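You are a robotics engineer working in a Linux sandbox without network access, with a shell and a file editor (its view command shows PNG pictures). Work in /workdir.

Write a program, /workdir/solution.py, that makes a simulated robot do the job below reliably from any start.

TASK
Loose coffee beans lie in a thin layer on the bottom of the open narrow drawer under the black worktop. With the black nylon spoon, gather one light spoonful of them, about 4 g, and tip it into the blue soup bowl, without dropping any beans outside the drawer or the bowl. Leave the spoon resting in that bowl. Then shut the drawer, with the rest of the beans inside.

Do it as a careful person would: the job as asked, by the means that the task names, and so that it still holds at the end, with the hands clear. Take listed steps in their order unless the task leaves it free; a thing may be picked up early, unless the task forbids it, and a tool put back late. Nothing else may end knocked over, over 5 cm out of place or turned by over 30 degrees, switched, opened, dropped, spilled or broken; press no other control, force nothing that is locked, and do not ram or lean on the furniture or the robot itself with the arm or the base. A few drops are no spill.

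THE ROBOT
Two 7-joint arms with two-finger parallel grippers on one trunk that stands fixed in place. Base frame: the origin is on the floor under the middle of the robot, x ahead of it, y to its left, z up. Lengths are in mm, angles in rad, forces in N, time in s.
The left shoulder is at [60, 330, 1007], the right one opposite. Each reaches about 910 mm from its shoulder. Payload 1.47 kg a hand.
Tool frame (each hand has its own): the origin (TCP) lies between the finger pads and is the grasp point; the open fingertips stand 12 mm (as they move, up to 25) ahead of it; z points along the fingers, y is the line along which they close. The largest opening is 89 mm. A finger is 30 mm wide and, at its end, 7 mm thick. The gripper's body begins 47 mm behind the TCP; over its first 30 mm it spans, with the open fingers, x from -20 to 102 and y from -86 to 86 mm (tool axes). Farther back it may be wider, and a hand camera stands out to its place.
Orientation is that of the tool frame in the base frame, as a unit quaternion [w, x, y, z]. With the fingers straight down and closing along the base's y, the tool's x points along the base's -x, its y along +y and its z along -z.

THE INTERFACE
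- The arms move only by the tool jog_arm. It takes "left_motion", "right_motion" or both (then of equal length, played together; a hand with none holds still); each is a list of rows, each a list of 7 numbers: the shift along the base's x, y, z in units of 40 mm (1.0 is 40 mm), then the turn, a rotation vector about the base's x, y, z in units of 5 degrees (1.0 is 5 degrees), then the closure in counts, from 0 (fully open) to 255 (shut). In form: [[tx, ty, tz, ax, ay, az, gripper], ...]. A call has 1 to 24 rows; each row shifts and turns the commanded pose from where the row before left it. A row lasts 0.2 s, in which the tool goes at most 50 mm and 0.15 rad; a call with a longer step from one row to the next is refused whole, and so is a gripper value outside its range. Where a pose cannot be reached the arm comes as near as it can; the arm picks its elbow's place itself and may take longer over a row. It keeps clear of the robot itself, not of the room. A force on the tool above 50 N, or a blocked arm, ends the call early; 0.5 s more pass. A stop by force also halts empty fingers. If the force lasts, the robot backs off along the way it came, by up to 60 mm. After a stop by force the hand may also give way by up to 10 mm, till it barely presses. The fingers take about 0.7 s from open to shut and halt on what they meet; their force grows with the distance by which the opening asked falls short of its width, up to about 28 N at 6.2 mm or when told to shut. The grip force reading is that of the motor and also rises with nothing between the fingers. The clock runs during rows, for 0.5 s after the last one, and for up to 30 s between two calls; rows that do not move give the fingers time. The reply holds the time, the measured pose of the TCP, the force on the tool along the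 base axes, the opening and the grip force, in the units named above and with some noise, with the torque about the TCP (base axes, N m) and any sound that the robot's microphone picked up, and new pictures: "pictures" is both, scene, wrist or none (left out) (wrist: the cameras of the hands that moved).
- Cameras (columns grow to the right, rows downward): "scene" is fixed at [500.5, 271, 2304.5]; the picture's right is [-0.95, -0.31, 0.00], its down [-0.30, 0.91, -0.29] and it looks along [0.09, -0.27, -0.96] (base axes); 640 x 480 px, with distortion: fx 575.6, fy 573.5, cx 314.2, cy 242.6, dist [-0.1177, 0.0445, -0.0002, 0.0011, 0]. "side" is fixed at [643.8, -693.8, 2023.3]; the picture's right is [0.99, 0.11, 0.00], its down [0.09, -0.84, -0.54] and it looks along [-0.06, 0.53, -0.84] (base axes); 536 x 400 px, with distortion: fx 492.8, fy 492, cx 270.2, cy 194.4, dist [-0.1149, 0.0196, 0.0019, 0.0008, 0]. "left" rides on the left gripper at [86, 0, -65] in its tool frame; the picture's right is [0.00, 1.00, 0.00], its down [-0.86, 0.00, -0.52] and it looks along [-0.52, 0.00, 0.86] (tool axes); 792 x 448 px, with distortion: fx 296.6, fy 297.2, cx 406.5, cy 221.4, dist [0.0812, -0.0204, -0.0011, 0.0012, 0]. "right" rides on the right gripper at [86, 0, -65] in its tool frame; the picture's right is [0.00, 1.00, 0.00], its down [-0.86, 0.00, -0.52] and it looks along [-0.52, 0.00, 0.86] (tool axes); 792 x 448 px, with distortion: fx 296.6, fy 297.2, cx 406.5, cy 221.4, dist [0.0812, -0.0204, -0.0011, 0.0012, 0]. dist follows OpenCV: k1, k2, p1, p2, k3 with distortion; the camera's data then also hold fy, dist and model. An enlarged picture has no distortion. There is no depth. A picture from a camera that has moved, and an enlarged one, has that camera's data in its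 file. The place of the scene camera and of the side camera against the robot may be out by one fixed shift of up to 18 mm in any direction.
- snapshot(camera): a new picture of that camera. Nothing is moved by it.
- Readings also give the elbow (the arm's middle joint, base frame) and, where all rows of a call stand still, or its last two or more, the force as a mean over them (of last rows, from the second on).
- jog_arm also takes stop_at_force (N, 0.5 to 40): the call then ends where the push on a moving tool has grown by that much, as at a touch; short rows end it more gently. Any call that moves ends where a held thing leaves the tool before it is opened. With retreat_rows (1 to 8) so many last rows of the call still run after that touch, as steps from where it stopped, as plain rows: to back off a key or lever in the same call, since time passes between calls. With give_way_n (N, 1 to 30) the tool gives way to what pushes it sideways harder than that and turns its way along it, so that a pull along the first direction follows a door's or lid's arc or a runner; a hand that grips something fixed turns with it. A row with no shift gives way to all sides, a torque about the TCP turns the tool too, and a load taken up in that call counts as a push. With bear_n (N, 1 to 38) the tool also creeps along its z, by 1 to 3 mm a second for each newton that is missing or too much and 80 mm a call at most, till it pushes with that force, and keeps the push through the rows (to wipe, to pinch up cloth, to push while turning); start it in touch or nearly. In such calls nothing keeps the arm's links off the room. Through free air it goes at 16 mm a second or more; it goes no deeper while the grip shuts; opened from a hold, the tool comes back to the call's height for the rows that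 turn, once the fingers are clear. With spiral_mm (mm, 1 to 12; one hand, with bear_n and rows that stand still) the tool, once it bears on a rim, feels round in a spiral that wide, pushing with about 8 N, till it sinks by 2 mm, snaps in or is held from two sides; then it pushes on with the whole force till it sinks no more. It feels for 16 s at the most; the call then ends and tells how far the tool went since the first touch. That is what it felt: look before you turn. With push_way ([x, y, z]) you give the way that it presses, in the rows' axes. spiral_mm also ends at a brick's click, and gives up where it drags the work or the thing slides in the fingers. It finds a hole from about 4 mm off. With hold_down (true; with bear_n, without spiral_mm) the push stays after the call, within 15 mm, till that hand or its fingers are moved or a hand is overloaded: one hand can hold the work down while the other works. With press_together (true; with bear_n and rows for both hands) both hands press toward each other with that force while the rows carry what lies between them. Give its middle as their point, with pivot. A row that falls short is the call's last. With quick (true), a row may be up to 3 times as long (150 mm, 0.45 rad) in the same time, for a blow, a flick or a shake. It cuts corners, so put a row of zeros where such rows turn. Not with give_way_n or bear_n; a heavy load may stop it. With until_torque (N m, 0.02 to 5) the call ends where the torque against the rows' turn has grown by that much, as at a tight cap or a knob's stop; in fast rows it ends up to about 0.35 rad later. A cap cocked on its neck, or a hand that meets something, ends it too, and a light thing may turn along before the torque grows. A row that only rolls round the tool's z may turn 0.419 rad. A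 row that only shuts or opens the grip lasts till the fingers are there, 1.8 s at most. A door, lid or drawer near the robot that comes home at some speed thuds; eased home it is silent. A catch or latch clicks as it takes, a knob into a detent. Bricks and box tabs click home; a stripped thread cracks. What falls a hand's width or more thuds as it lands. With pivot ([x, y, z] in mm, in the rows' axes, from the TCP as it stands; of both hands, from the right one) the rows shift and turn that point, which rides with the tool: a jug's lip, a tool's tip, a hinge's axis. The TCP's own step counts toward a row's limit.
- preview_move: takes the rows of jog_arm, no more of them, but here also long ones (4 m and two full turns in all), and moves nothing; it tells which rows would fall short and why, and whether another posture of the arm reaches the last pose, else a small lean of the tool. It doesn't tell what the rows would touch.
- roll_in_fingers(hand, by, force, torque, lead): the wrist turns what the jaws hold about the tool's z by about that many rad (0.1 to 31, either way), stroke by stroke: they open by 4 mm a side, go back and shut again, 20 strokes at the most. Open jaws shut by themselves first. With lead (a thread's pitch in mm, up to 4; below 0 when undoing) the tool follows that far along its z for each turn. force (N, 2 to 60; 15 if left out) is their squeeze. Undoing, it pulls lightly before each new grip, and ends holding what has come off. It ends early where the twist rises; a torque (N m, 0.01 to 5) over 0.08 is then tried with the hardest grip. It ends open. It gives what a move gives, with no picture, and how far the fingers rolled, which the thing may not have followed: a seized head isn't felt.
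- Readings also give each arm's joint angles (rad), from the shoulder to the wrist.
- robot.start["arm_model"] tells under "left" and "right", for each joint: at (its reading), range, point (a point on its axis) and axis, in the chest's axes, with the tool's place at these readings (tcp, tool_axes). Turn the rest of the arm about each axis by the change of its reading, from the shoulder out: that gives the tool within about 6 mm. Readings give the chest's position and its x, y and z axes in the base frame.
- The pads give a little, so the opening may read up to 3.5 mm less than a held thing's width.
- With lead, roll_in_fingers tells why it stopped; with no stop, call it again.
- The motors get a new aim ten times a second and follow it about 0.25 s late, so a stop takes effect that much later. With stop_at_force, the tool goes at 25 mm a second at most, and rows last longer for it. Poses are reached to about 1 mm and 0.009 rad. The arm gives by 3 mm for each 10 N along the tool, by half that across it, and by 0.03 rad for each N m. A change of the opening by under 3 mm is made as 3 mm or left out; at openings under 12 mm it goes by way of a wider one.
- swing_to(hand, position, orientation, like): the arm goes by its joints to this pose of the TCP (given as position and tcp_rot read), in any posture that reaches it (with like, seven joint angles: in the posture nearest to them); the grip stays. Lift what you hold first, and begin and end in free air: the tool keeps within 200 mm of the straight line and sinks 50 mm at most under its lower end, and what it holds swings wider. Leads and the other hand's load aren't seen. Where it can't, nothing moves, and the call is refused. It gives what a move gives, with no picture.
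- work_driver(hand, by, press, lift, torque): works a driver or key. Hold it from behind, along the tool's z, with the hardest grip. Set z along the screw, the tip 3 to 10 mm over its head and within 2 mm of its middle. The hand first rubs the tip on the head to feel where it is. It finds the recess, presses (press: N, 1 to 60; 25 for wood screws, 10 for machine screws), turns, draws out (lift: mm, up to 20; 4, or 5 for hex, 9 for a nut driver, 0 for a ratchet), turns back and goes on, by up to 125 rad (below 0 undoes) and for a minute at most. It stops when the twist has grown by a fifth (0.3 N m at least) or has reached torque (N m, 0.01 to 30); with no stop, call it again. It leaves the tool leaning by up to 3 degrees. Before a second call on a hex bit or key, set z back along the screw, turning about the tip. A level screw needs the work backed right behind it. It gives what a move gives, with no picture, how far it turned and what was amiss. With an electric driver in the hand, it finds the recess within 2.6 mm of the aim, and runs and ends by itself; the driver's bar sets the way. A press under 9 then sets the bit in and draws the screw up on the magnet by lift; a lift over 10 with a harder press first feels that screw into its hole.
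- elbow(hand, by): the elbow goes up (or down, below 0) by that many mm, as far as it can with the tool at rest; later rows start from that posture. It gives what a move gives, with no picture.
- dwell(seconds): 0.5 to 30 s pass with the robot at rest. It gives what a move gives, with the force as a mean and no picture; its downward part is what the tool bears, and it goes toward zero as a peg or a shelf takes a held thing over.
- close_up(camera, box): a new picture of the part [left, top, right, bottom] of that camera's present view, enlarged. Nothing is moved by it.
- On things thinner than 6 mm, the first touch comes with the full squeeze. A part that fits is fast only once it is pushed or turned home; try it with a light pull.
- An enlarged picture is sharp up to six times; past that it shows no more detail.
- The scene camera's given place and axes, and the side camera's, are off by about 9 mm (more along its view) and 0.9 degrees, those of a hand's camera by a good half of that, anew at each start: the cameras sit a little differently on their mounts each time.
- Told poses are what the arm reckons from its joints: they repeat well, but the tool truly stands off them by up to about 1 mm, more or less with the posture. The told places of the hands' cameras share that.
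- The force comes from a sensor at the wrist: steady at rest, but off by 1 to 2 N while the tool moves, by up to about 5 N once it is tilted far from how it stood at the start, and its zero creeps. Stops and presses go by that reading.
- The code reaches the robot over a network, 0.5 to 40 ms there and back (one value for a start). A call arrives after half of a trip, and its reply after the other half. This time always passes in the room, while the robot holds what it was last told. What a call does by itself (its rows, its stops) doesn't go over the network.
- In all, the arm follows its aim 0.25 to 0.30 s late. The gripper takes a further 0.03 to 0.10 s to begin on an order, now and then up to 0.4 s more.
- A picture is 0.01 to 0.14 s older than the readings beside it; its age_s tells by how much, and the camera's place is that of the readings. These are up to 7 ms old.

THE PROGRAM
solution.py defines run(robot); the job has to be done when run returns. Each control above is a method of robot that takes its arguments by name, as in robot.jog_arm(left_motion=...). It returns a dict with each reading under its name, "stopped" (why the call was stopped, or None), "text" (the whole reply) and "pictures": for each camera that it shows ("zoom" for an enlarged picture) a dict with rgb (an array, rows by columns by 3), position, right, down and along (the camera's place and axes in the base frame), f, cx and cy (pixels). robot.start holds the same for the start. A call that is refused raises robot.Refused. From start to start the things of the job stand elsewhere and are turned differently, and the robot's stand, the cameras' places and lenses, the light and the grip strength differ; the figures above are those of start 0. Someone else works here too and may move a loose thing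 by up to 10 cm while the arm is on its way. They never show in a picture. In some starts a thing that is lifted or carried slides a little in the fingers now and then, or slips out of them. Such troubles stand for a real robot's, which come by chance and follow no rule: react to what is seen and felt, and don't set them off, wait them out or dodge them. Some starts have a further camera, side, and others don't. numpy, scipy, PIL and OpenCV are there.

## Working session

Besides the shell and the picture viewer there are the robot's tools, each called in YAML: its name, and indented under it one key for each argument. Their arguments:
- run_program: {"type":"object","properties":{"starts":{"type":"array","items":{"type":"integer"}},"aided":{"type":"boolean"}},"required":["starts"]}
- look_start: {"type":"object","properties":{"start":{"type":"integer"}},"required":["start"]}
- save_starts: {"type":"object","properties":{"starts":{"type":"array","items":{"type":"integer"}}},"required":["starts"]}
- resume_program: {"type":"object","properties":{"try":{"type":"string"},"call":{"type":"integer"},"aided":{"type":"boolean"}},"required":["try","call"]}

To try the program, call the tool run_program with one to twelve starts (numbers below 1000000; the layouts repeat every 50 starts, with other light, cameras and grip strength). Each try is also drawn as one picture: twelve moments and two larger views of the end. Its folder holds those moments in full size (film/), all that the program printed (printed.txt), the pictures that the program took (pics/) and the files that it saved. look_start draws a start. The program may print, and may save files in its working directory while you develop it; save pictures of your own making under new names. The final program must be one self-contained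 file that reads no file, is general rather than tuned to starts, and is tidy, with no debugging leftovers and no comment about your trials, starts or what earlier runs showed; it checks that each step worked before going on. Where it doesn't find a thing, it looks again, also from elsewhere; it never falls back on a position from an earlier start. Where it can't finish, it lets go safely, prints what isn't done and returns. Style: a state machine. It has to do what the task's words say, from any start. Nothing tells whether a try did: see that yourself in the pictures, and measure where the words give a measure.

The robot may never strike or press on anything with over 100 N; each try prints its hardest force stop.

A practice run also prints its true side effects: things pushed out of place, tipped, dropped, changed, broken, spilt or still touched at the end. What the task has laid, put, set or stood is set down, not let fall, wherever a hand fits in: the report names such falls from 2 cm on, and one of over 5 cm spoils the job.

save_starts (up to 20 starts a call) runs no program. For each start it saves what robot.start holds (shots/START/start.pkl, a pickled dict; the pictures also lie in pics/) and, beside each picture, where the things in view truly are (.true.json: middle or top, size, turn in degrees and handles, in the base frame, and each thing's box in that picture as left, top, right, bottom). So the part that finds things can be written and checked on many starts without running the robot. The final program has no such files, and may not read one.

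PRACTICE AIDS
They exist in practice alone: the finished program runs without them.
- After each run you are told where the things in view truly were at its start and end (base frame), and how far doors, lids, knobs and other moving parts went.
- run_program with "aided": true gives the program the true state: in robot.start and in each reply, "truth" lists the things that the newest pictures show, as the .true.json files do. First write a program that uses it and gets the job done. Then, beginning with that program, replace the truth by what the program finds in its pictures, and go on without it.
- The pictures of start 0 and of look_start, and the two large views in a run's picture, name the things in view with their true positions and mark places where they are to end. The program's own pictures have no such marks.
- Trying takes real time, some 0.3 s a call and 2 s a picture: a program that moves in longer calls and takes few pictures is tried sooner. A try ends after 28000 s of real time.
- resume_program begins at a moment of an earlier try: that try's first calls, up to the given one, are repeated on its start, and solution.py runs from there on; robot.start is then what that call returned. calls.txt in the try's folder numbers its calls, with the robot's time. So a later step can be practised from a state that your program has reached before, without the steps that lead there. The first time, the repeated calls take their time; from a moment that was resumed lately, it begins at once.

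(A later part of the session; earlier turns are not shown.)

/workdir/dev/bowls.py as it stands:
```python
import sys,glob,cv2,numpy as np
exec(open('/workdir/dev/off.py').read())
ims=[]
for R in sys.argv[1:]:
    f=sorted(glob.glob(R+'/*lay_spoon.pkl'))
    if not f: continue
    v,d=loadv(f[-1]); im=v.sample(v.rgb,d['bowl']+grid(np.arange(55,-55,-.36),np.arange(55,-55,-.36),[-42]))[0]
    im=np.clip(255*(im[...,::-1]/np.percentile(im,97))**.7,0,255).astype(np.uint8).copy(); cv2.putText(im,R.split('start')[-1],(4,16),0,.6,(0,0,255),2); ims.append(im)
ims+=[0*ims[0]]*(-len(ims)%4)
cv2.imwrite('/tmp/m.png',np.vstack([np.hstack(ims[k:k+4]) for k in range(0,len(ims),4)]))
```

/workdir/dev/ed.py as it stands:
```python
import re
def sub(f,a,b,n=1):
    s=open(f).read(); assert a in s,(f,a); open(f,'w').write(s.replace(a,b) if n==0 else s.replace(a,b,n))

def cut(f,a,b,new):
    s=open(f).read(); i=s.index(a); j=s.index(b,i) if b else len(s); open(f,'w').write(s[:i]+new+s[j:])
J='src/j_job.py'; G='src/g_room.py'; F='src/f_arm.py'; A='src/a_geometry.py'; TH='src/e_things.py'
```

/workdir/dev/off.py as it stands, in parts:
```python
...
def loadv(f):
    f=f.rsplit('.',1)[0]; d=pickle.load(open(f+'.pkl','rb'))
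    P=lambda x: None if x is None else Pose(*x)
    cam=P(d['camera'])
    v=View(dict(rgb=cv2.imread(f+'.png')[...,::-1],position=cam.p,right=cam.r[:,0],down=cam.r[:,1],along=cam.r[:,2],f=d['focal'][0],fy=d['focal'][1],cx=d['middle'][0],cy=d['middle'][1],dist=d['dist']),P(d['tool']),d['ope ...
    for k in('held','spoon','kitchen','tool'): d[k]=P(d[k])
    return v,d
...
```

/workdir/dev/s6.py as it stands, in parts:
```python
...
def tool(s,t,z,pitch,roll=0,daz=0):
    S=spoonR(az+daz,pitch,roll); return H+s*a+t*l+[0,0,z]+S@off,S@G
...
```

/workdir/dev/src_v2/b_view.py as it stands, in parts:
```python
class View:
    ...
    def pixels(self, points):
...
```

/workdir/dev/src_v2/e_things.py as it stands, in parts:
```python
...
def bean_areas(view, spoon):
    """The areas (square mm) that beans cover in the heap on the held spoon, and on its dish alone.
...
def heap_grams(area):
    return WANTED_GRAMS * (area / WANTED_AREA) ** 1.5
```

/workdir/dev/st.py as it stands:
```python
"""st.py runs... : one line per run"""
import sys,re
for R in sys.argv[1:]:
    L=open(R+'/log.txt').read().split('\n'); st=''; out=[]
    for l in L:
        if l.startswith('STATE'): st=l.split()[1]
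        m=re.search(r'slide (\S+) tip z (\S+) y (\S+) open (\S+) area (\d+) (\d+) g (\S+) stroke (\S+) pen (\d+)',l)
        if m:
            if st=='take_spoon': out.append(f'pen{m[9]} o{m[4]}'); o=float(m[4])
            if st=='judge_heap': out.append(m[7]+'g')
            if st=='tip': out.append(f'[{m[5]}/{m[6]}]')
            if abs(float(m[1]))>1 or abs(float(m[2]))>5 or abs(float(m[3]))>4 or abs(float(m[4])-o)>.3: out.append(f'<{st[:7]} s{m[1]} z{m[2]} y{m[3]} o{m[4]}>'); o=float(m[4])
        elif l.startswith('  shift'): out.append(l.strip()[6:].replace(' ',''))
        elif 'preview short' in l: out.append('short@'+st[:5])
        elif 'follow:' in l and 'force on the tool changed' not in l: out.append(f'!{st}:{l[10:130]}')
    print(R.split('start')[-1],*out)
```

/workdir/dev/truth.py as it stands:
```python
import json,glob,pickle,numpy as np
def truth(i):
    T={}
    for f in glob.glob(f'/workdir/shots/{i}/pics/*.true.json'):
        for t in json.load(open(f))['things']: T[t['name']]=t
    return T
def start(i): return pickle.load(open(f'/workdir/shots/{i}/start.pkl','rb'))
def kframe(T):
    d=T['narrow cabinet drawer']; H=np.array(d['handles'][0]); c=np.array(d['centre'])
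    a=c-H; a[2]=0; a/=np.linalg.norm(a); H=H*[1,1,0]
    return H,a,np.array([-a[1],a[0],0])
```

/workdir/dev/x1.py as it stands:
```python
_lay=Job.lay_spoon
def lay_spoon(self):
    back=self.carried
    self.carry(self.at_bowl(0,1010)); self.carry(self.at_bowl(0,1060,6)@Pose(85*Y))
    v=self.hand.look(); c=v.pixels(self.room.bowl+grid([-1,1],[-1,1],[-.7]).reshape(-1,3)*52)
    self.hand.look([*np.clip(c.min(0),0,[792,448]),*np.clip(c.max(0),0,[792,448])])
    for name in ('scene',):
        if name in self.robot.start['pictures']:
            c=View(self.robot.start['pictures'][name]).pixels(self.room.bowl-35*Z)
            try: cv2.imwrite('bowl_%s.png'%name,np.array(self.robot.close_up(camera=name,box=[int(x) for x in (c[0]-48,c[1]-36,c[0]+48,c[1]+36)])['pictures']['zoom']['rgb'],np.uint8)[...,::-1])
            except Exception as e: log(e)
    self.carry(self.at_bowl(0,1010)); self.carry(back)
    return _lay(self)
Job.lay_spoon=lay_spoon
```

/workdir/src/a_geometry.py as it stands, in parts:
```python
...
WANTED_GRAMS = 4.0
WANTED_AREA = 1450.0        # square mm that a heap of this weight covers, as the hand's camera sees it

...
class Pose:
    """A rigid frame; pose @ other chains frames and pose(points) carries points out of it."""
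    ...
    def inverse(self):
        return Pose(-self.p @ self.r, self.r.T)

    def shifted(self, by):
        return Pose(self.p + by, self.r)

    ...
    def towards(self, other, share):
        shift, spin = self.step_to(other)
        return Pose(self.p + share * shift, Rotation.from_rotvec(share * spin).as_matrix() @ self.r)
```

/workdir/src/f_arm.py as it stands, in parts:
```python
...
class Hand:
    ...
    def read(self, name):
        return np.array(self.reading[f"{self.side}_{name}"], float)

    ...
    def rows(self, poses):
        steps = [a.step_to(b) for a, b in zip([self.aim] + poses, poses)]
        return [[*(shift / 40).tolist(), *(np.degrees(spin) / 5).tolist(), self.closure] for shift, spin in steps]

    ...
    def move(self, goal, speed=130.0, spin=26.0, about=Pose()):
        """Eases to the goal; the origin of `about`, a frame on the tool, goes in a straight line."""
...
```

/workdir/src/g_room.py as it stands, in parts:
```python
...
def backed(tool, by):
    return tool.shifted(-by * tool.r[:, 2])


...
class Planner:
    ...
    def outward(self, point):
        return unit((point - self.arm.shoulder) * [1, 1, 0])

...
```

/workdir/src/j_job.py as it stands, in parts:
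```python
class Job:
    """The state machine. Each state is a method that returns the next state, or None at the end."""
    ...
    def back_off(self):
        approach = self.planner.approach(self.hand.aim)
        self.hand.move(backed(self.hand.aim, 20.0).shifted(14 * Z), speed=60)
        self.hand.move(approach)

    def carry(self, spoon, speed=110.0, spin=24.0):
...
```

```bash
cd /workdir && fs=""; for r in runs/027_start2[1-9] runs/029_start205 runs/029_start215 runs/029_start71; do fs="$fs $(ls $r/*judge_heap.pkl | tail -1)"; done; cat > dev/heaps.py <<'E'
"""heaps.py cols pkls: crops round the tip"""
exec(open('/workdir/dev/off.py').read())
ims=[]
for f in sys.argv[2:]:
    v,d=loadv(f); sp=v.tool@d['held'].inverse()
    c=v.pixels(sp(-5*X)); s=np.linalg.norm(v.pixels(sp(45*Y))-v.pixels(sp(0*X)))
    M=np.array([[150/s,0,150-c[0]*150/s],[0,150/s,130-c[1]*150/s]])
    im=cv2.warpAffine((255*(v.rgb[...,::-1]/255)**.55).astype(np.uint8),M,(300,260),flags=cv2.INTER_AREA)
    cv2.putText(im,f.split('start')[1][:-4][:9]+' %.1fg'%heap_grams(bean_areas(v,sp)[0]),(4,14),0,0.5,(0,255,255),1); ims.append(im)
c=int(sys.argv[1]); ims+=[ims[0]*0]*(-len(ims)%c)
cv2.imwrite('/tmp/h.png',np.vstack([np.hstack(ims[k:k+c]) for k in range(0,len(ims),c)]))
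E
python3 dev/heaps.py 4 $fs; python3 dev/bowls.py runs/029_start205 runs/029_start215 runs/029_start71; sed -n 1,60p runs/029_start71/log.txt; grep -n -B3 -A3 short runs/029_start215/log.txt | cut -c1-400
```

```text
STATE begin t=0 wall=0
STATE find_drawer t=0 wall=11
  pic 01_find_drawer
STATE survey t=9 wall=32
  pic 02_survey
  pic 03_survey
  pic 04_survey
  mount [ 2.3  0.3 -0.1] [-0.51, 0.57, 0.11]
STATE find_bowl t=21 wall=77
  bowl [809.3 -72.  971. ]
STATE find_spoon t=21 wall=77
  fit 0.92 0.93 [674.7 322.1 923. ] 128.0
  fit 0.93 0.93 [674.4 322.  923. ] 128.8
STATE shift_spoon t=21 wall=90
  shift L (125, 15, 180, 0)
  pic 05_shift_spoon
  fit 0.93 0.94 [673.9 323.1 923. ] 128.4
  bowl None
  pic 06_shift_spoon
  fit 0.96 0.96 [674.4 322.5 923. ] 128.6
  bowl None
  follow: stopped in row 13 (left hand): the force on the tool changed by as much as was asked; the commanded pose now lies on the row's line, as far along as the tool got [] err [-0.1  0.   4.3] F [-0.5  0.2  0.7] open 38.2
  shut 11.2 [-0.3  0.2 -0.5] corner z 916.2
  follow: the arm fell short [] err [  49.7  -24.1 -109.9] F [ 0.1 -0.2  0.1] open 38.2
STATE look_again t=55 wall=204
  pic 07_look_again
  bowl None
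STATE find_spoon t=60 wall=225
  fit 0.84 0.88 [773.3 356.6 923. ] 64.2
STATE take_spoon t=60 wall=228
  pic 08_take_spoon
  fit 0.71 0.79 [773.  356.2 923. ] 63.8
  bowl None
  pic 09_take_spoon
  fit 0.90 0.94 [773.7 355.9 923. ] 64.0
  bowl None
  follow: stopped in row 12 (left hand): the force on the tool changed by as much as was asked; the commanded pose now lies on the row's line, as far along as the tool got [] err [-0.3  0.2  4.2] F [-0.1  0.8  0.3] open 38.5
  shut 13.0 [-0.2  1.  -0.3] corner z 915.5
  pic 10_take_spoon
  0.92
  0.93
  0.93
  in hand: slide -0.0 tip z -0.0 y 0.1 open 13.0 area 421 0 g 0.6 stroke 18 pen 138.0
STATE go_to_drawer t=82 wall=299
  pic 11_go_to_drawer
  0.52
  0.57
  0.57
  in hand: slide -0.0 tip z -0.0 y 0.1 open 13.0 area 0 0 g 0.0 stroke 18 pen 138.0
STATE scoop t=98 wall=361
STATE judge_heap t=108 wall=412
  pic 12_judge_heap
  0.31
  0.41
  0.37
  in hand: slide -0.0 tip z 0.0 y 0.1 open 13.0 area 1562 148 g 4.5 stroke 18 pen 138.0
STATE go_to_bowl t=114 wall=440
  pic 13_go_to_bowl
  bowl [808.7 -71.6 971. ]
  bowl [808.7 -71.6 971. ]
59-  pic 15_check_spoon
60-  bowl [ 728.1 -150.4  971. ]
61-STATE go_to_front t=120 wall=484
62:  preview short
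63:  preview short
64-STATE push_drawer t=127 wall=514
65-STATE ease_home t=145 wall=613
66-  follow: stopped in row 20 (left hand): the force on the tool changed by as much as was asked; the commanded pose now lies on the row's line, as far along as the tool got ['heard: thud'] err [-14.7  -1.2   1.2] F [-2.1  0.2  2.6] open 0.0
```

View /tmp/h.png

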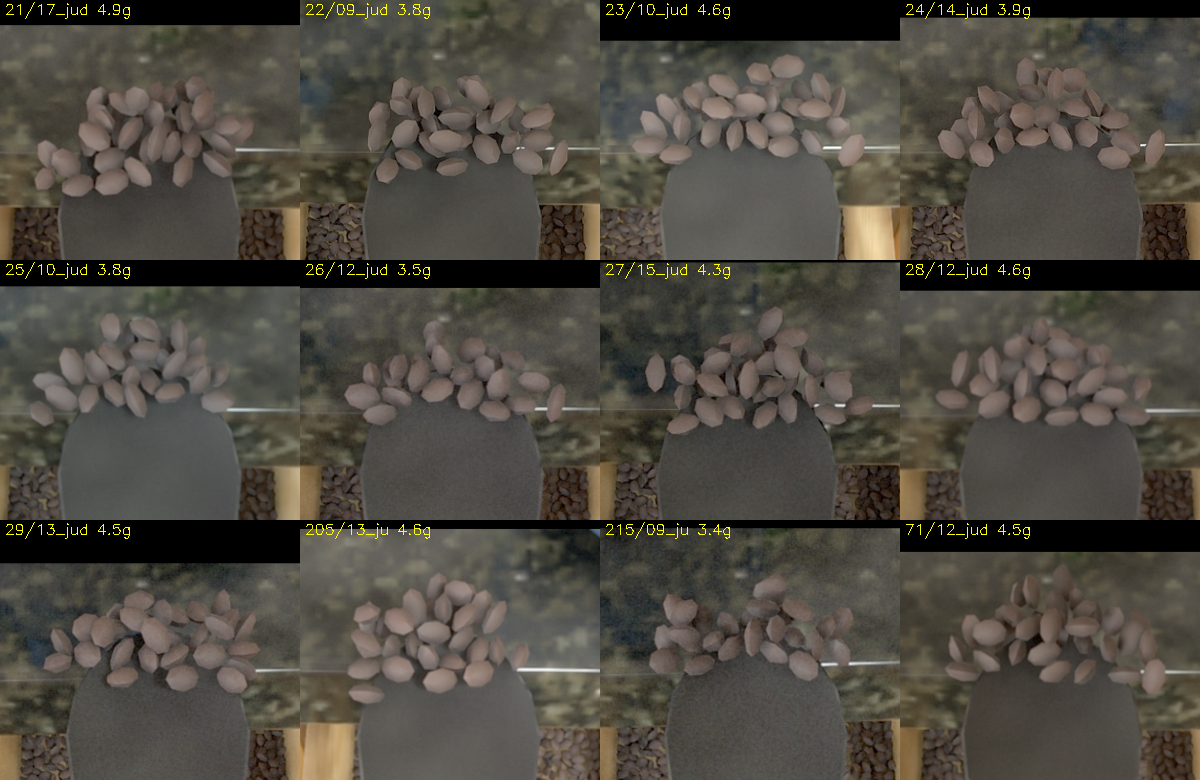

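View /tmp/m.png

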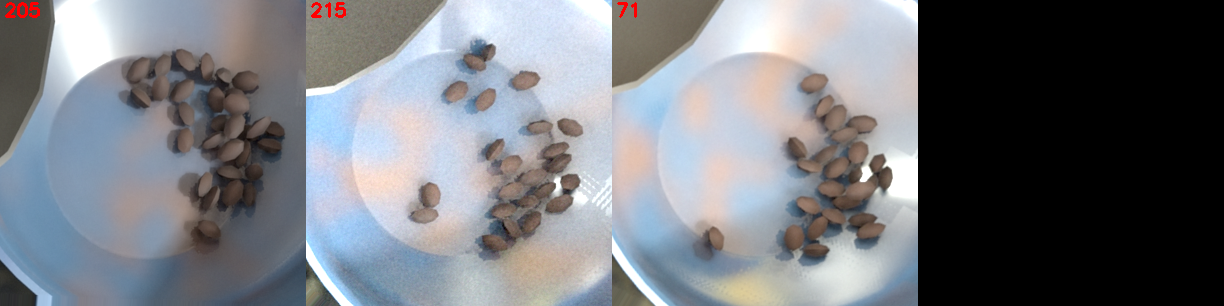

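```bash
cd /workdir && sed -n 20,45p runs/029_start71/calls.txt | cut -c1-330; cat dev/tail.py
```

```text
20 34.7 s swing_to
21 34.7 s snapshot
22 36.8 s jog_arm
23 36.8 s snapshot
24 38.5 s jog_arm
25 41.5 s jog_arm
26 42.2 s jog_arm
27 45.3 s jog_arm
28 46.7 s jog_arm
29 46.8 s preview_move
30 50.2 s jog_arm
31 51.7 s jog_arm
32 52.6 s jog_arm
33 54.1 s jog_arm
34 54.8 s jog_arm
35 55.9 s jog_arm
36 57.7 s swing_to
37 59.5 s swing_to
38 60.5 s dwell
39 60.5 s snapshot
40 65.6 s swing_to
41 67.4 s swing_to
42 67.4 s snapshot
43 69.5 s jog_arm
44 69.5 s snapshot
45 71.3 s jog_arm


# ================= development only =================
import pickle, time, traceback
np.set_printoptions(precision=1, suppress=True, linewidth=170)
LOG = []
DEV = dict(n=0, job=None, tag='')
def log(*a):
    LOG.append(' '.join(str(x) for x in a)); open('log.txt', 'a').write(LOG[-1] + '\n')
def _layout(start):
    key = np.array(start['left_position'])
    return int(np.argmin([np.linalg.norm(key - k) for k in LAYOUT_KEYS]))
def _wrap(cls, name, after):
    f = getattr(cls, name) if cls else globals()[name]
    def g(*a, **k):
        r = f(*a, **k); after(r, *a, **k); return r
    g.__name__ = name
    if cls: setattr(cls, name, g)
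    else: globals()[name] = g
def _save(view, hand, box=None):
    DEV['n'] += 1; j = DEV['job']; name = '%02d_%s' % (DEV['n'], DEV['tag'])
    pp = lambda p: None if p is None else (p.p, p.r)
    cv2.imwrite(name + '.png', view.rgb[..., ::-1].astype(np.uint8))
    pickle.dump(dict(camera=pp(view.camera), focal=view.focal, middle=view.middle, dist=view.dist, tool=pp(view.tool), opening=hand.opening,
                     call=DEV['moved'], mount=pp(hand.mount), side=hand.side, drawer_x=j.room.drawer_x, note=DEV.get('note'), held=pp(j.held), spoon=pp(j.spoon), kitchen=pp(j.room and j.room.kitchen), bowl=j.room and j.room.bowl, truth=DEV.get('truth')), open(name + '.pkl', 'wb'))
    sp = [t for t in DEV.get('truth') or [] if 'spoon' in t['name']]
    log('  pic', name, *[(t['centre'], t['yaw'] + 90, t['tilt'], t['foot_top_z']) for t in sp])
def _state(name):
    f = getattr(Job, name)
    def g(self, *a):
        DEV['tag'] = name; log('STATE', name, 't=%.0f' % self.hand.reading['t'], 'wall=%.0f' % (time.time() - DEV['t0'])); return f(self, *a)
    g.__name__ = name; setattr(Job, name, g)
def _followed(r, hand, poses, **k):
    t = hand.reading.get('text', '')
    extra = [l for l in t.split('\n') if 'sound' in l or 'heard' in l]
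    if r or extra: log('  follow:', r, extra, 'err', hand.pose.p - poses[-1].p, 'F', hand.read('contact_force'), 'open', hand.opening)
def _dish(r, job, *a, **k):
    e = job.planner.pen.held @ job.held.inverse()
    log('  in hand: slide %.1f tip z %.1f y %.1f' % (e.p[0], e.p[2], e.p[1]), 'open', job.hand.opening, 'area %d %d' % r, 'g %.1f' % heap_grams(r[0]), 'stroke %.0f' % job.stroke, 'pen', job.planner.pen.from_tip)
_wrap(Hand, 'look', _save)
_wrap(Hand, 'follow', _followed)
_wrap(Hand, 'can_follow', lambda r, *a: r or log('  preview short'))
_wrap(Hand, 'shut_gently', lambda r, h: log('  shut', h.opening, h.read('contact_force'), 'corner z %.1f' % h.pose(FINGER_CORNER)[2]))
_wrap(Job, 'look_at_dish', _dish)
_wrap(Planner, 'best_shift', lambda r, pl, *a: (g := r[0], 0)[1] or log('  shift', 'LR'[int(pl.arm.shoulder[1] < 0)], g and ((g.from_tip, g.lean, g.reverse, g.skew) if isinstance(g, Grip) else ('rake', round(g.angle), int(g.pivot[0])))))
_wrap(None, 'fit_spoon', lambda r, v, rough, moves, *a, **k: log('  fit %.2f %.2f' % tuple(r[1:]), r[0].p, '%.1f' % r[0].yaw) if r[1] > 0.45 and moves is LYING_MOVES or moves is LYING_MOVES and DEV['tag'] != 'find_spoon' else moves is LYING_MOVES or log('  %.2f' % r[2]))
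_wrap(None, 'find_bowl', lambda r, *a: log('  bowl', r))
_wrap(None, 'calibrate', lambda r, *a: log('  mount', r.p, np.degrees(Rotation.from_matrix(r.r).as_rotvec()).round(2).tolist()))
#EXPERIMENT
for _n in STATES:
    if hasattr(Job, _n): _state(_n)
class Spy:
    def __init__(s, r): s.r = r
    def __getattr__(s, n):
        f = getattr(s.r, n)
        if n in ('start', 'Refused'): return f
        def g(**k):
            DEV['calls'] += 1; rep = f(**k)
            if n in ('snapshot', 'close_up'): DEV['truth'] = rep.get('truth')
            elif n != 'preview_move': DEV['moved'] = DEV['calls']
            return rep
        return g
def run(robot):
    robot = Spy(robot); DEV.update(calls=0, moved=0, t0=time.time())
    if RESUME:
        import base64
        d = pickle.loads(base64.b64decode(RESUME)); DEV['layout'] = _layout(d['start'])
        robot.start = {**d['start'], **robot.start, 'pictures': d['start']['pictures']}
        DEV['job'] = job = Job(robot); P = lambda x: x and Pose(*x)
        job.room.kitchen, job.room.drawer_x, job.room.bowl = P(d['kitchen']), d['drawer_x'], d['bowl']
        if d.get('side', 'left') == 'left': job.hand, job.other_hand, job.planner, job.other_planner = job.other_hand, job.hand, job.other_planner, job.planner
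        job.scooper = job.planner
        job.held, job.spoon, job.hand.mount = P(d['held']), P(d['spoon']), P(d['mount'])
        job.hand.order_opening(0 if job.held else d['opening']); job.begin = getattr(job, d['state']); DEV['calls'] = DEV['moved'] = d['call']
    else:
        DEV['job'] = job = Job(robot); DEV['layout'] = _layout(robot.start)
    try: job.run()
    except Exception: print(traceback.format_exc()[-400:])
    print(' '.join(l.split()[1] for l in LOG if l.startswith('STATE'))[0 if RESUME else 45:].replace('_spoon', '').replace('look_again find', 'L').replace('go_to_', '').replace(' judge_heap', '').replace('bowl tip lay check front push_drawer ease_home', 'END')[:200], 't=%.0f wall=%.0f' % (job.hand.reading['t'], time.time() - DEV['t0']))
```

View /workdir/runs/029_start71/film.png

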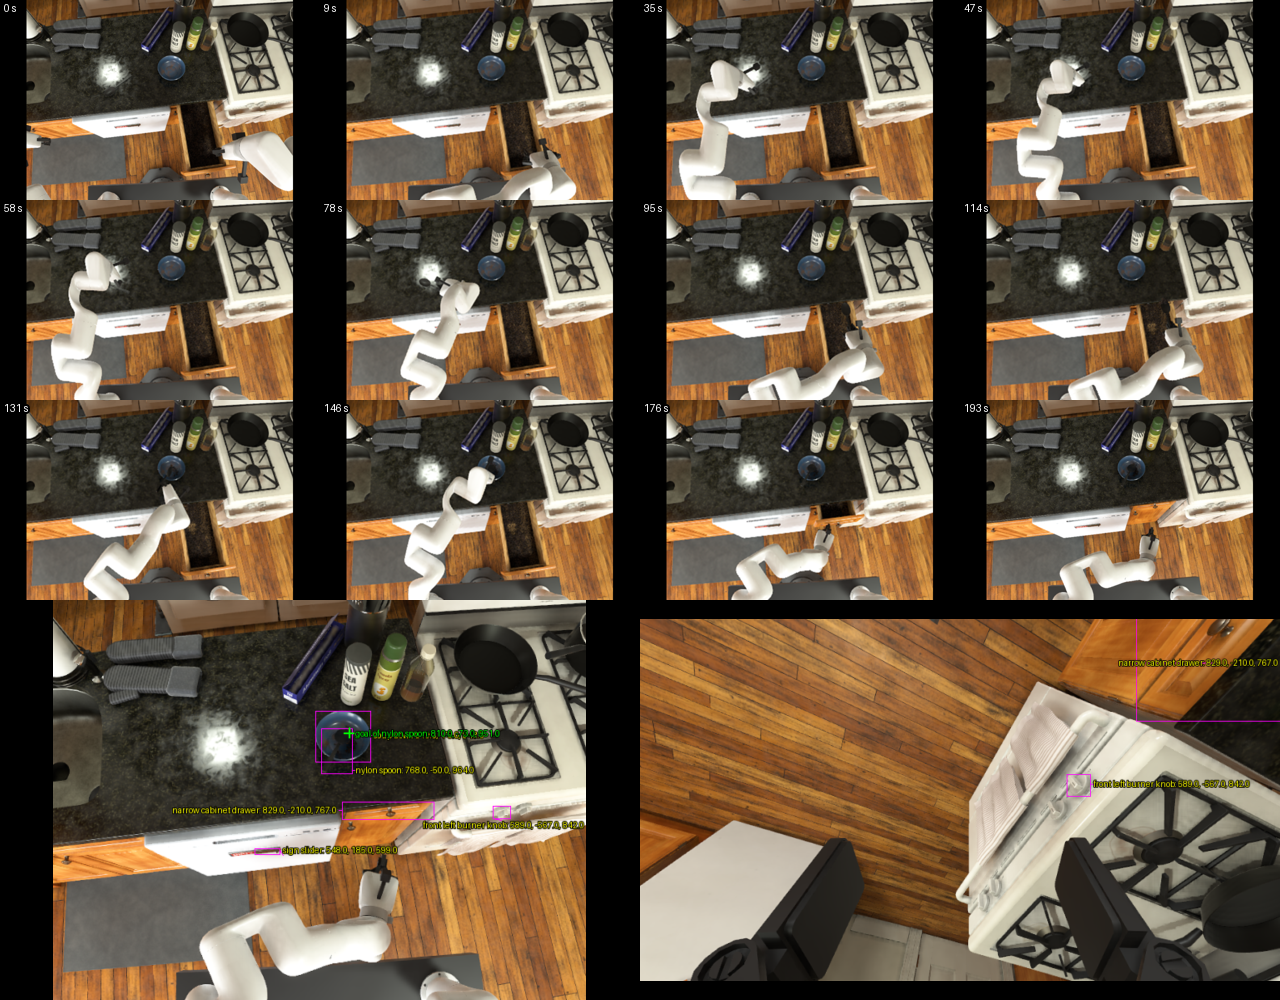

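```bash
cd /workdir && cat > /tmp/e1.py <<'E'
def exp(self):
    h=self.hand
    print(h.read('joint angles'), h.arm.low, h.arm.high)
    ap=Pose(h.aim.p-h.aim.r[:,2]*70+41*Z-60*self.planner.outward(h.aim.p),h.aim.r)
    print(self.robot.preview_move(left_motion=h.rows([ap]))['text'][:600])
    h.move(ap); print(h.reading['text'][:900])
    self.to_do=[]
Job.exp=exp
E
python3 dev/build.py /tmp/e1.py runs/029_start71 6 exp
```

```text
resume at call 22
1543 lines
```

resume_program:
  try: "029_start71"
  call: 34

```text
start 71: the program ran to its end; ended at 57 s after 2 calls; force stops 0; side effects: none; picture: runs/030_start71/film.png
truly, at the start (base frame, mm): nylon spoon middle [738.0, 243.0, 919.0], turned 38.0 degrees; narrow cabinet drawer middle [410.0, -240.0, 767.0], slid to 420.0 (shut 0.0, open 430.0); soup bowl middle [810.0, -73.0, 943.0], turned 177.0 degrees
truly, at the end (base frame, mm): nylon spoon middle [730.0, 266.0, 919.0], turned -26.0 degrees; narrow cabinet drawer middle [410.0, -240.0, 767.0], slid to 420.0 (shut 0.0, open 430.0); soup bowl middle [810.0, -73.0, 943.0], turned 177.0 degrees; dishwasher cycle button middle [564.0, 46.0, 812.0], slid to -0.0 (shut 0.0, open 2.0); dishwasher dry button middle [566.0, 16.0, 805.0], slid to -0.0 (shut 0.0, open 2.0); dishwasher start button middle [569.0, -17.0, 805.0], slid to -0.0 (shut 0.0, open 2.0)
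truly, parts that move: narrow cabinet drawer slides from 0 (shut) to 430 (open) mm: 420 at the start, 420 to 420 on the way, 420 at the end; dishwasher cycle button slides from 0 (shut) to 2 (open) mm: -0 at the start, -0 to -0 on the way, -0 at the end; dishwasher dry button slides from 0 (shut) to 2 (open) mm: -0 at the start, -0 to -0 on the way, -0 at the end; dishwasher start button slides from 0 (shut) to 2 (open) mm: -0 at the start, -0 to -0 on the way, -0 at the end; front left burner knob turns from 0 (shut) to 200 (open) degrees: 0 at the start, 0 to 0 on the way, 0 at the end; foil box lid turns from 0 (shut) to 130 (open) degrees: 58 at the start, 58 to 58 on the way, 58 at the end; sign slider slides from 0 (shut) to 88 (open) mm: -0 at the start, -0 to -0 on the way, -0 at the end
[-0.   1.1  0.3  0.4  0.   1.8 -1.9] [-2.9 -1.8 -2.9  0.1 -2.9 -1.5 -2.9] [2.9 1.9 2.9 3.  2.9 2.9 2.9]
every row is in reach
t: 56.6
left_position: [669.2, 276.2, 1085.7]
left_tcp_rot: [-0.107, -0.529, 0.839, -0.071]
left_contact_force: [0.0, -0.1, -0.1]
left_torque: [0.01, 0.0, -0.01]
left_opening: 38.2
left_grasp_force: 0.0
left_joint angles: [-0.108, 0.792, 0.286, 0.56, 0.044, 1.892, -1.901]
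left_elbow: [304.0, 341.8, 1176.9]
right_position: [280.4, -539.8, 1267.6]
right_tcp_rot: [0.0, 0.499, 0.867, 0.001]
right_contact_force: [0.0, 0.1, -0.1]
right_torque: [0.0, 0.0, -0.01]
right_opening: 88.9
right_grasp_force: 0.0
right_joint angles: [-0.096, -0.4, -0.41, 1.482, -0.171, 2.023, -2.649]
right_elbow: [-11.0, -344.0, 1295.9]
left joints allow a turn about the tool's z of: [1.222, -5.061]
chest position: [0.1, -0.0, 1007.1]
chest axes: [[1.0, 0.0001, 0.0], [-0.0001, 1.0, 0.0], [0.0, 0.0, 1.0]]
 t=57 wall=7
```

```bash
cd /workdir && python3 - <<'E'
exec(open('dev/ed.py').read())
sub(J,'''        self.hand.move(backed(self.hand.aim, 20.0).shifted(14 * Z), speed=60)
        self.hand.move(approach)
''','''        self.hand.move(self.hand.aim.towards(approach, 0.25), speed=60)
        if self.hand.move(approach):
            self.hand.move(approach)
''')
sub(A,'WANTED_AREA = 1450.0','WANTED_AREA = 1490.0')
sub('dev/tail.py',"if 'sound' in l or 'heard' in l]","if 'sound' in l or 'heard' in l or r == 'the arm fell short' and not l.startswith(('left_', 'right_', 'chest', 't:'))] + [hand.read('joint angles')] * (r == 'the arm fell short')")
E
grep -h "fell short" runs/02*/log.txt | cut -c1-150; python3 dev/build.py dev/x1.py
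```

```text
  follow: the arm fell short [] err [-5.   1.3 -2.3] F [0.  0.6 0.3] open 12.7
  follow: the arm fell short [] err [ 2.   2.1 -9.6] F [ 0.3  0.2 -0.1] open 38.1
  follow: the arm fell short [] err [  0.4  -0.2 139. ] F [-0.2 -0.6  0.1] open 0.0
  follow: the arm fell short [] err [  0.5  -0.  139.2] F [ 0.4 -0.5  0. ] open 0.0
  follow: the arm fell short [] err [  0.6   0.1 139.6] F [ 0.1 -0.3  0.5] open 0.0
  follow: the arm fell short [] err [  49.7  -24.1 -109.9] F [ 0.1 -0.2  0.1] open 38.2
1550 lines
```

run_program:
  starts: [70,120,30,31,32,33,34,35]

```text
start 70: the program ran to its end; ended at 222 s after 119 calls; force stops 0; side effects: none; picture: runs/031_start70/film.png
truly, at the start (base frame, mm): nylon spoon middle [748.0, 387.0, 919.0], turned -101.0 degrees; narrow cabinet drawer middle [684.0, -199.0, 767.0], slid to 420.0 (shut 0.0, open 430.0); soup bowl middle [767.0, 113.0, 943.0], turned 104.0 degrees
truly, at the end (base frame, mm): nylon spoon middle [725.0, 88.0, 963.0], turned -57.0 degrees; narrow cabinet drawer middle [971.0, 108.0, 767.0], slid to -0.0 (shut 0.0, open 430.0); soup bowl middle [767.0, 113.0, 943.0], turned 104.0 degrees; dishwasher start button middle [649.0, 72.0, 805.0], slid to -0.0 (shut 0.0, open 2.0); dishwasher dry button middle [625.0, 95.0, 805.0], slid to -0.0 (shut 0.0, open 2.0); dishwasher cycle button middle [603.0, 116.0, 812.0], slid to -0.0 (shut 0.0, open 2.0); front left burner knob middle [1038.0, -318.0, 842.0], turned to 0.0 degrees (shut 0.0, open 200.0); sign slider middle [497.0, 207.0, 599.0], slid to -0.0 (shut 0.0, open 88.0)
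truly, parts that move: narrow cabinet drawer slides from 0 (shut) to 430 (open) mm: 420 at the start, -0 to 420 on the way, -0 at the end; dishwasher start button slides from 0 (shut) to 2 (open) mm: -0 at the start, -0 to -0 on the way, -0 at the end; dishwasher dry button slides from 0 (shut) to 2 (open) mm: -0 at the start, -0 to -0 on the way, -0 at the end; dishwasher cycle button slides from 0 (shut) to 2 (open) mm: -0 at the start, -0 to -0 on the way, -0 at the end; front left burner knob turns from 0 (shut) to 200 (open) degrees: 0 at the start, 0 to 0 on the way, 0 at the end; foil box lid turns from 0 (shut) to 130 (open) degrees: 58 at the start, 58 to 58 on the way, 58 at the end; sign slider slides from 0 (shut) to 88 (open) mm: -0 at the start, -0 to -0 on the way, -0 at the end; narrow cabinet door turns from 0 (shut) to 100 (open) degrees: 0 at the start, 0 to 0 on the way, 0 at the end
 shift L take drawer scoop END t=222 wall=928

start 120: the program ran to its end; ended at 253 s after 131 calls; force stops 0; side effects: none; picture: runs/031_start120/film.png
truly, at the start (base frame, mm): nylon spoon middle [748.0, 387.0, 919.0], turned -101.0 degrees; narrow cabinet drawer middle [684.0, -199.0, 767.0], slid to 420.0 (shut 0.0, open 430.0); soup bowl middle [767.0, 113.0, 943.0], turned 104.0 degrees
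truly, at the end (base frame, mm): nylon spoon middle [728.0, 87.0, 962.0], turned -59.0 degrees; narrow cabinet drawer middle [971.0, 108.0, 767.0], slid to -0.0 (shut 0.0, open 430.0); soup bowl middle [767.0, 113.0, 943.0], turned 104.0 degrees; dishwasher start button middle [649.0, 72.0, 805.0], slid to -0.0 (shut 0.0, open 2.0); dishwasher dry button middle [625.0, 95.0, 805.0], slid to -0.0 (shut 0.0, open 2.0); dishwasher cycle button middle [603.0, 116.0, 812.0], slid to -0.0 (shut 0.0, open 2.0); front left burner knob middle [1038.0, -318.0, 842.0], turned to 0.0 degrees (shut 0.0, open 200.0); sign slider middle [497.0, 207.0, 599.0], slid to -0.0 (shut 0.0, open 88.0)
truly, parts that move: narrow cabinet drawer slides from 0 (shut) to 430 (open) mm: 420 at the start, -0 to 420 on the way, -0 at the end; dishwasher start button slides from 0 (shut) to 2 (open) mm: -0 at the start, -0 to -0 on the way, -0 at the end; dishwasher dry button slides from 0 (shut) to 2 (open) mm: -0 at the start, -0 to -0 on the way, -0 at the end; dishwasher cycle button slides from 0 (shut) to 2 (open) mm: -0 at the start, -0 to -0 on the way, -0 at the end; front left burner knob turns from 0 (shut) to 200 (open) degrees: 0 at the start, 0 to 0 on the way, 0 at the end; foil box lid turns from 0 (shut) to 130 (open) degrees: 58 at the start, 58 to 58 on the way, 58 at the end; sign slider slides from 0 (shut) to 88 (open) mm: -0 at the start, -0 to -0 on the way, -0 at the end; back left burner knob turns from 0 (shut) to 200 (open) degrees: 0 at the start, 0 to 0 on the way, 0 at the end
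 shift L take drawer scoop scoop shed END t=253 wall=1072

start 30: the program ran to its end; ended at 188 s after 94 calls; force stops 0; side effects: none; picture: runs/031_start30/film.png
truly, at the start (base frame, mm): nylon spoon middle [882.0, 231.0, 919.0], turned -5.0 degrees; narrow cabinet drawer middle [458.0, -111.0, 767.0], slid to 420.0 (shut 0.0, open 430.0); soup bowl middle [752.0, -67.0, 943.0], turned -22.0 degrees
truly, at the end (base frame, mm): nylon spoon middle [713.0, -41.0, 963.0], turned -115.0 degrees; narrow cabinet drawer middle [877.0, -87.0, 767.0], slid to -0.0 (shut 0.0, open 430.0); soup bowl middle [752.0, -67.0, 943.0], turned -22.0 degrees; dishwasher start button middle [620.0, 109.0, 805.0], slid to -0.0 (shut 0.0, open 2.0); dishwasher dry button middle [618.0, 143.0, 805.0], slid to -0.0 (shut 0.0, open 2.0); dishwasher cycle button middle [617.0, 173.0, 812.0], slid to -0.0 (shut 0.0, open 2.0); front left burner knob middle [633.0, -441.0, 842.0], turned to 0.0 degrees (shut 0.0, open 200.0); sign slider middle [603.0, 312.0, 599.0], slid to -0.0 (shut 0.0, open 88.0)
truly, parts that move: narrow cabinet drawer slides from 0 (shut) to 430 (open) mm: 420 at the start, -0 to 420 on the way, -0 at the end; dishwasher cycle button slides from 0 (shut) to 2 (open) mm: -0 at the start, -0 to -0 on the way, -0 at the end; dishwasher dry button slides from 0 (shut) to 2 (open) mm: -0 at the start, -0 to -0 on the way, -0 at the end; dishwasher start button slides from 0 (shut) to 2 (open) mm: -0 at the start, -0 to -0 on the way, -0 at the end; foil box lid turns from 0 (shut) to 130 (open) degrees: 58 at the start, 58 to 58 on the way, 58 at the end; sign slider slides from 0 (shut) to 88 (open) mm: -0 at the start,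 -0 to -0 on the way, -0 at the end; front left burner knob turns from 0 (shut) to 200 (open) degrees: 0 at the start, 0 to 0 on the way, 0 at the end; back left burner knob turns from 0 (shut) to 200 (open) degrees: 0 at the start, 0 to 0 on the way, 0 at the end
 shift L take drawer scoop END t=188 wall=856

start 31: the program ran to its end; ended at 216 s after 109 calls; force stops 0; side effects: none; picture: runs/031_start31/film.png
truly, at the start (base frame, mm): nylon spoon middle [720.0, 594.0, 919.0], turned 17.0 degrees; narrow cabinet drawer middle [599.0, -49.0, 767.0], slid to 420.0 (shut 0.0, open 430.0); soup bowl middle [881.0, 131.0, 943.0], turned 118.0 degrees
truly, at the end (base frame, mm): nylon spoon middle [834.0, 143.0, 963.0], turned -107.0 degrees; narrow cabinet drawer middle [926.0, 215.0, 767.0], slid to -0.0 (shut 0.0, open 430.0); soup bowl middle [881.0, 131.0, 943.0], turned 118.0 degrees; front left burner knob middle [934.0, -215.0, 842.0], turned to 0.0 degrees (shut 0.0, open 200.0); sign slider middle [469.0, 379.0, 599.0], slid to -0.0 (shut 0.0, open 88.0)
truly, parts that move: narrow cabinet drawer slides from 0 (shut) to 430 (open) mm: 420 at the start, -0 to 420 on the way, -0 at the end; dishwasher start button slides from 0 (shut) to 2 (open) mm: -0 at the start, -0 to -0 on the way, -0 at the end; dishwasher dry button slides from 0 (shut) to 2 (open) mm: -0 at the start, -0 to -0 on the way, -0 at the end; dishwasher cycle button slides from 0 (shut) to 2 (open) mm: -0 at the start, -0 to -0 on the way, -0 at the end; front left burner knob turns from 0 (shut) to 200 (open) degrees: 0 at the start, 0 to 0 on the way, 0 at the end; foil box lid turns from 0 (shut) to 130 (open) degrees: 58 at the start,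 58 to 58 on the way, 58 at the end; sign slider slides from 0 (shut) to 88 (open) mm: -0 at the start, -0 to -0 on the way, -0 at the end; back left burner knob turns from 0 (shut) to 200 (open) degrees: 0 at the start, 0 to 0 on the way, 0 at the end
 shift L take drawer scoop scoop END t=216 wall=950

start 32: the program ran to its end; ended at 244 s after 127 calls; force stops 0; side effects: none; picture: runs/031_start32/film.png
truly, at the start (base frame, mm): nylon spoon middle [667.0, 163.0, 919.0], turned 98.0 degrees; narrow cabinet drawer middle [391.0, -249.0, 767.0], slid to 420.0 (shut 0.0, open 430.0); soup bowl middle [712.0, -207.0, 943.0], turned -100.0 degrees
truly, at the end (base frame, mm): nylon spoon middle [675.0, -175.0, 964.0], turned -129.0 degrees; narrow cabinet drawer middle [810.0, -221.0, 767.0], slid to -0.0 (shut 0.0, open 430.0); soup bowl middle [712.0, -207.0, 943.0], turned -100.0 degrees; dishwasher start button middle [551.0, -27.0, 805.0], slid to -0.0 (shut 0.0, open 2.0); dishwasher cycle button middle [547.0, 37.0, 812.0], slid to -0.0 (shut 0.0, open 2.0); front left burner knob middle [568.0, -577.0, 842.0], turned to 0.0 degrees (shut 0.0, open 200.0); sign slider middle [531.0, 176.0, 599.0], slid to -0.0 (shut 0.0, open 88.0)
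truly, parts that move: narrow cabinet drawer slides from 0 (shut) to 430 (open) mm: 420 at the start, -0 to 420 on the way, -0 at the end; dishwasher cycle button slides from 0 (shut) to 2 (open) mm: -0 at the start, -0 to -0 on the way, -0 at the end; dishwasher dry button slides from 0 (shut) to 2 (open) mm: -0 at the start, -0 to -0 on the way, -0 at the end; dishwasher start button slides from 0 (shut) to 2 (open) mm: -0 at the start, -0 to -0 on the way, -0 at the end; front left burner knob turns from 0 (shut) to 200 (open) degrees: 0 at the start, 0 to 0 on the way, 0 at the end; foil box lid turns from 0 (shut) to 130 (open) degrees: 58 at the start, 58 to 58 on the way, 58 at the end; sign slider slides from 0 (shut) to 88 (open) mm: -0 at the start, -0 to -0 on the way, -0 at the end; back left burner knob turns from 0 (shut) to 200 (open) degrees: 0 at the start, 0 to 0 on the way, 0 at the end
 shift L shift L take drawer scoop shed shed END t=244 wall=1000

start 33: the program ran to its end; ended at 159 s after 82 calls; force stops 0; side effects: none; picture: runs/031_start33/film.png
truly, at the start (base frame, mm): nylon spoon middle [748.0, 316.0, 919.0], turned -30.0 degrees; narrow cabinet drawer middle [429.0, -169.0, 767.0], slid to 420.0 (shut 0.0, open 430.0); soup bowl middle [732.0, -138.0, 943.0], turned 52.0 degrees
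truly, at the end (base frame, mm): nylon spoon middle [693.0, -110.0, 964.0], turned -125.0 degrees; narrow cabinet drawer middle [848.0, -209.0, 767.0], slid to -0.0 (shut 0.0, open 430.0); soup bowl middle [732.0, -138.0, 943.0], turned 52.0 degrees; front left burner knob middle [552.0, -522.0, 842.0], turned to 0.0 degrees (shut 0.0, open 200.0); sign slider middle [637.0, 227.0, 599.0], slid to -0.0 (shut 0.0, open 88.0)
truly, parts that move: narrow cabinet drawer slides from 0 (shut) to 430 (open) mm: 420 at the start, -0 to 420 on the way, -0 at the end; dishwasher cycle button slides from 0 (shut) to 2 (open) mm: -0 at the start, -0 to -0 on the way, -0 at the end; dishwasher dry button slides from 0 (shut) to 2 (open) mm: -0 at the start, -0 to -0 on the way, -0 at the end; dishwasher start button slides from 0 (shut) to 2 (open) mm: -0 at the start, -0 to -0 on the way, -0 at the end; front left burner knob turns from 0 (shut) to 200 (open) degrees: 0 at the start, 0 to 0 on the way, 0 at the end; sign slider slides from 0 (shut) to 88 (open) mm: -0 at the start, -0 to -0 on the way, -0 at the end; back left burner knob turns from 0 (shut) to 200 (open) degrees: 0 at the start, 0 to 0 on the way, 0 at the end; narrow cabinet door turns from 0 (shut) to 100 (open) degrees: 0 at the start, 0 to 0 on the way, 0 at the end
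 take drawer scoop END t=159 wall=701

start 34: the program ran to its end; ended at 191 s after 100 calls; force stops 0; side effects: none; picture: runs/031_start34/film.png
truly, at the start (base frame, mm): nylon spoon middle [781.0, 290.0, 919.0], turned 149.0 degrees; narrow cabinet drawer middle [410.0, -173.0, 767.0], slid to 420.0 (shut 0.0, open 430.0); soup bowl middle [785.0, -126.0, 943.0], turned 46.0 degrees
truly, at the end (base frame, mm): nylon spoon middle [744.0, -99.0, 964.0], turned -123.0 degrees; narrow cabinet drawer middle [830.0, -199.0, 767.0], slid to -0.0 (shut 0.0, open 430.0); soup bowl middle [785.0, -126.0, 943.0], turned 46.0 degrees; front left burner knob middle [544.0, -521.0, 842.0], turned to 0.0 degrees (shut 0.0, open 200.0); sign slider middle [605.0, 230.0, 599.0], slid to -0.0 (shut 0.0, open 88.0)
truly, parts that move: narrow cabinet drawer slides from 0 (shut) to 430 (open) mm: 420 at the start, -0 to 420 on the way, -0 at the end; dishwasher cycle button slides from 0 (shut) to 2 (open) mm: -0 at the start, -0 to -0 on the way, -0 at the end; dishwasher dry button slides from 0 (shut) to 2 (open) mm: -0 at the start, -0 to -0 on the way, -0 at the end; dishwasher start button slides from 0 (shut) to 2 (open) mm: -0 at the start, -0 to -0 on the way, -0 at the end; front left burner knob turns from 0 (shut) to 200 (open) degrees: 0 at the start, 0 to 0 on the way, 0 at the end; foil box lid turns from 0 (shut) to 130 (open) degrees: 58 at the start, 58 to 58 on the way, 58 at the end; sign slider slides from 0 (shut) to 88 (open) mm: -0 at the start, -0 to -0 on the way, -0 at the end; narrow cabinet door turns from 0 (shut) to 100 (open) degrees: 0 at the start, 0 to 0 on the way, 0 at the end
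 shift L take drawer scoop END t=191 wall=846

start 35: the program ran to its end; ended at 256 s after 117 calls; force stops 0; side effects: none; picture: runs/031_start35/film.png
truly, at the start (base frame, mm): nylon spoon middle [875.0, 362.0, 919.0], turned 21.0 degrees; narrow cabinet drawer middle [414.0, -145.0, 767.0], slid to 420.0 (shut 0.0, open 430.0); soup bowl middle [766.0, 36.0, 943.0], turned 9.0 degrees
truly, at the end (base frame, mm): nylon spoon middle [723.0, 54.0, 964.0], turned -114.0 degrees; narrow cabinet drawer middle [833.0, -119.0, 767.0], slid to -0.0 (shut 0.0, open 430.0); soup bowl middle [766.0, 36.0, 943.0], turned 9.0 degrees; dishwasher start button middle [575.0, 76.0, 805.0], slid to -0.0 (shut 0.0, open 2.0); front left burner knob middle [589.0, -474.0, 842.0], turned to 0.0 degrees (shut 0.0, open 200.0); sign slider middle [557.0, 279.0, 599.0], slid to -0.0 (shut 0.0, open 88.0)
truly, parts that move: narrow cabinet drawer slides from 0 (shut) to 430 (open) mm: 420 at the start, -0 to 420 on the way, -0 at the end; dishwasher cycle button slides from 0 (shut) to 2 (open) mm: -0 at the start, -0 to -0 on the way, -0 at the end; dishwasher dry button slides from 0 (shut) to 2 (open) mm: -0 at the start, -0 to -0 on the way, -0 at the end; dishwasher start button slides from 0 (shut) to 2 (open) mm: -0 at the start, -0 to -0 on the way, -0 at the end; front left burner knob turns from 0 (shut) to 200 (open) degrees: 0 at the start, 0 to 0 on the way, 0 at the end; foil box lid turns from 0 (shut) to 130 (open) degrees: 58 at the start, 58 to 58 on the way, 58 at the end; sign slider slides from 0 (shut) to 88 (open) mm: -0 at the start, -0 to -0 on the way, -0 at the end; back left burner knob turns from 0 (shut) to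 200 (open) degrees: 0 at the start, 0 to 0 on the way, 0 at the end
 shift L take drawer scoop scoop shed shed scoop END t=256 wall=1160
```

```bash
cd /workdir && cp -r src dev/src_v3; python3 dev/st.py runs/031*; python3 dev/bowls.py runs/031*
```

```text
120 RNone L(125,0,0,0) pen134 o12.3 3.0g 4.8g 4.3g [1221/316] [633/0]
30 L('rake',-87,-37) pen138 o12.9 4.1g [1358/222] [581/0]
31 L(125,25,0,-14) pen138 o12.9 2.3g 4.1g [1195/233] [535/0]
32 L(125,0,0,0) L(105,0,0,0) pen138 o12.9 6.0g 5.5g 4.0g [1206/433] [691/0] short@go_to short@go_to
33 pen138 o12.9 3.6g [1230/153] [844/0]
34 L(125,25,180,0) pen138 o12.8 4.7g [1511/335] [935/0]
35 L('rake',-104,-37) pen138 o12.8 2.5g 4.8g 5.2g 2.7g 4.8g [1745/504] [730/0]
70 RNone L(125,0,0,0) pen138 o12.9 4.4g [1195/244] [853/0]
```

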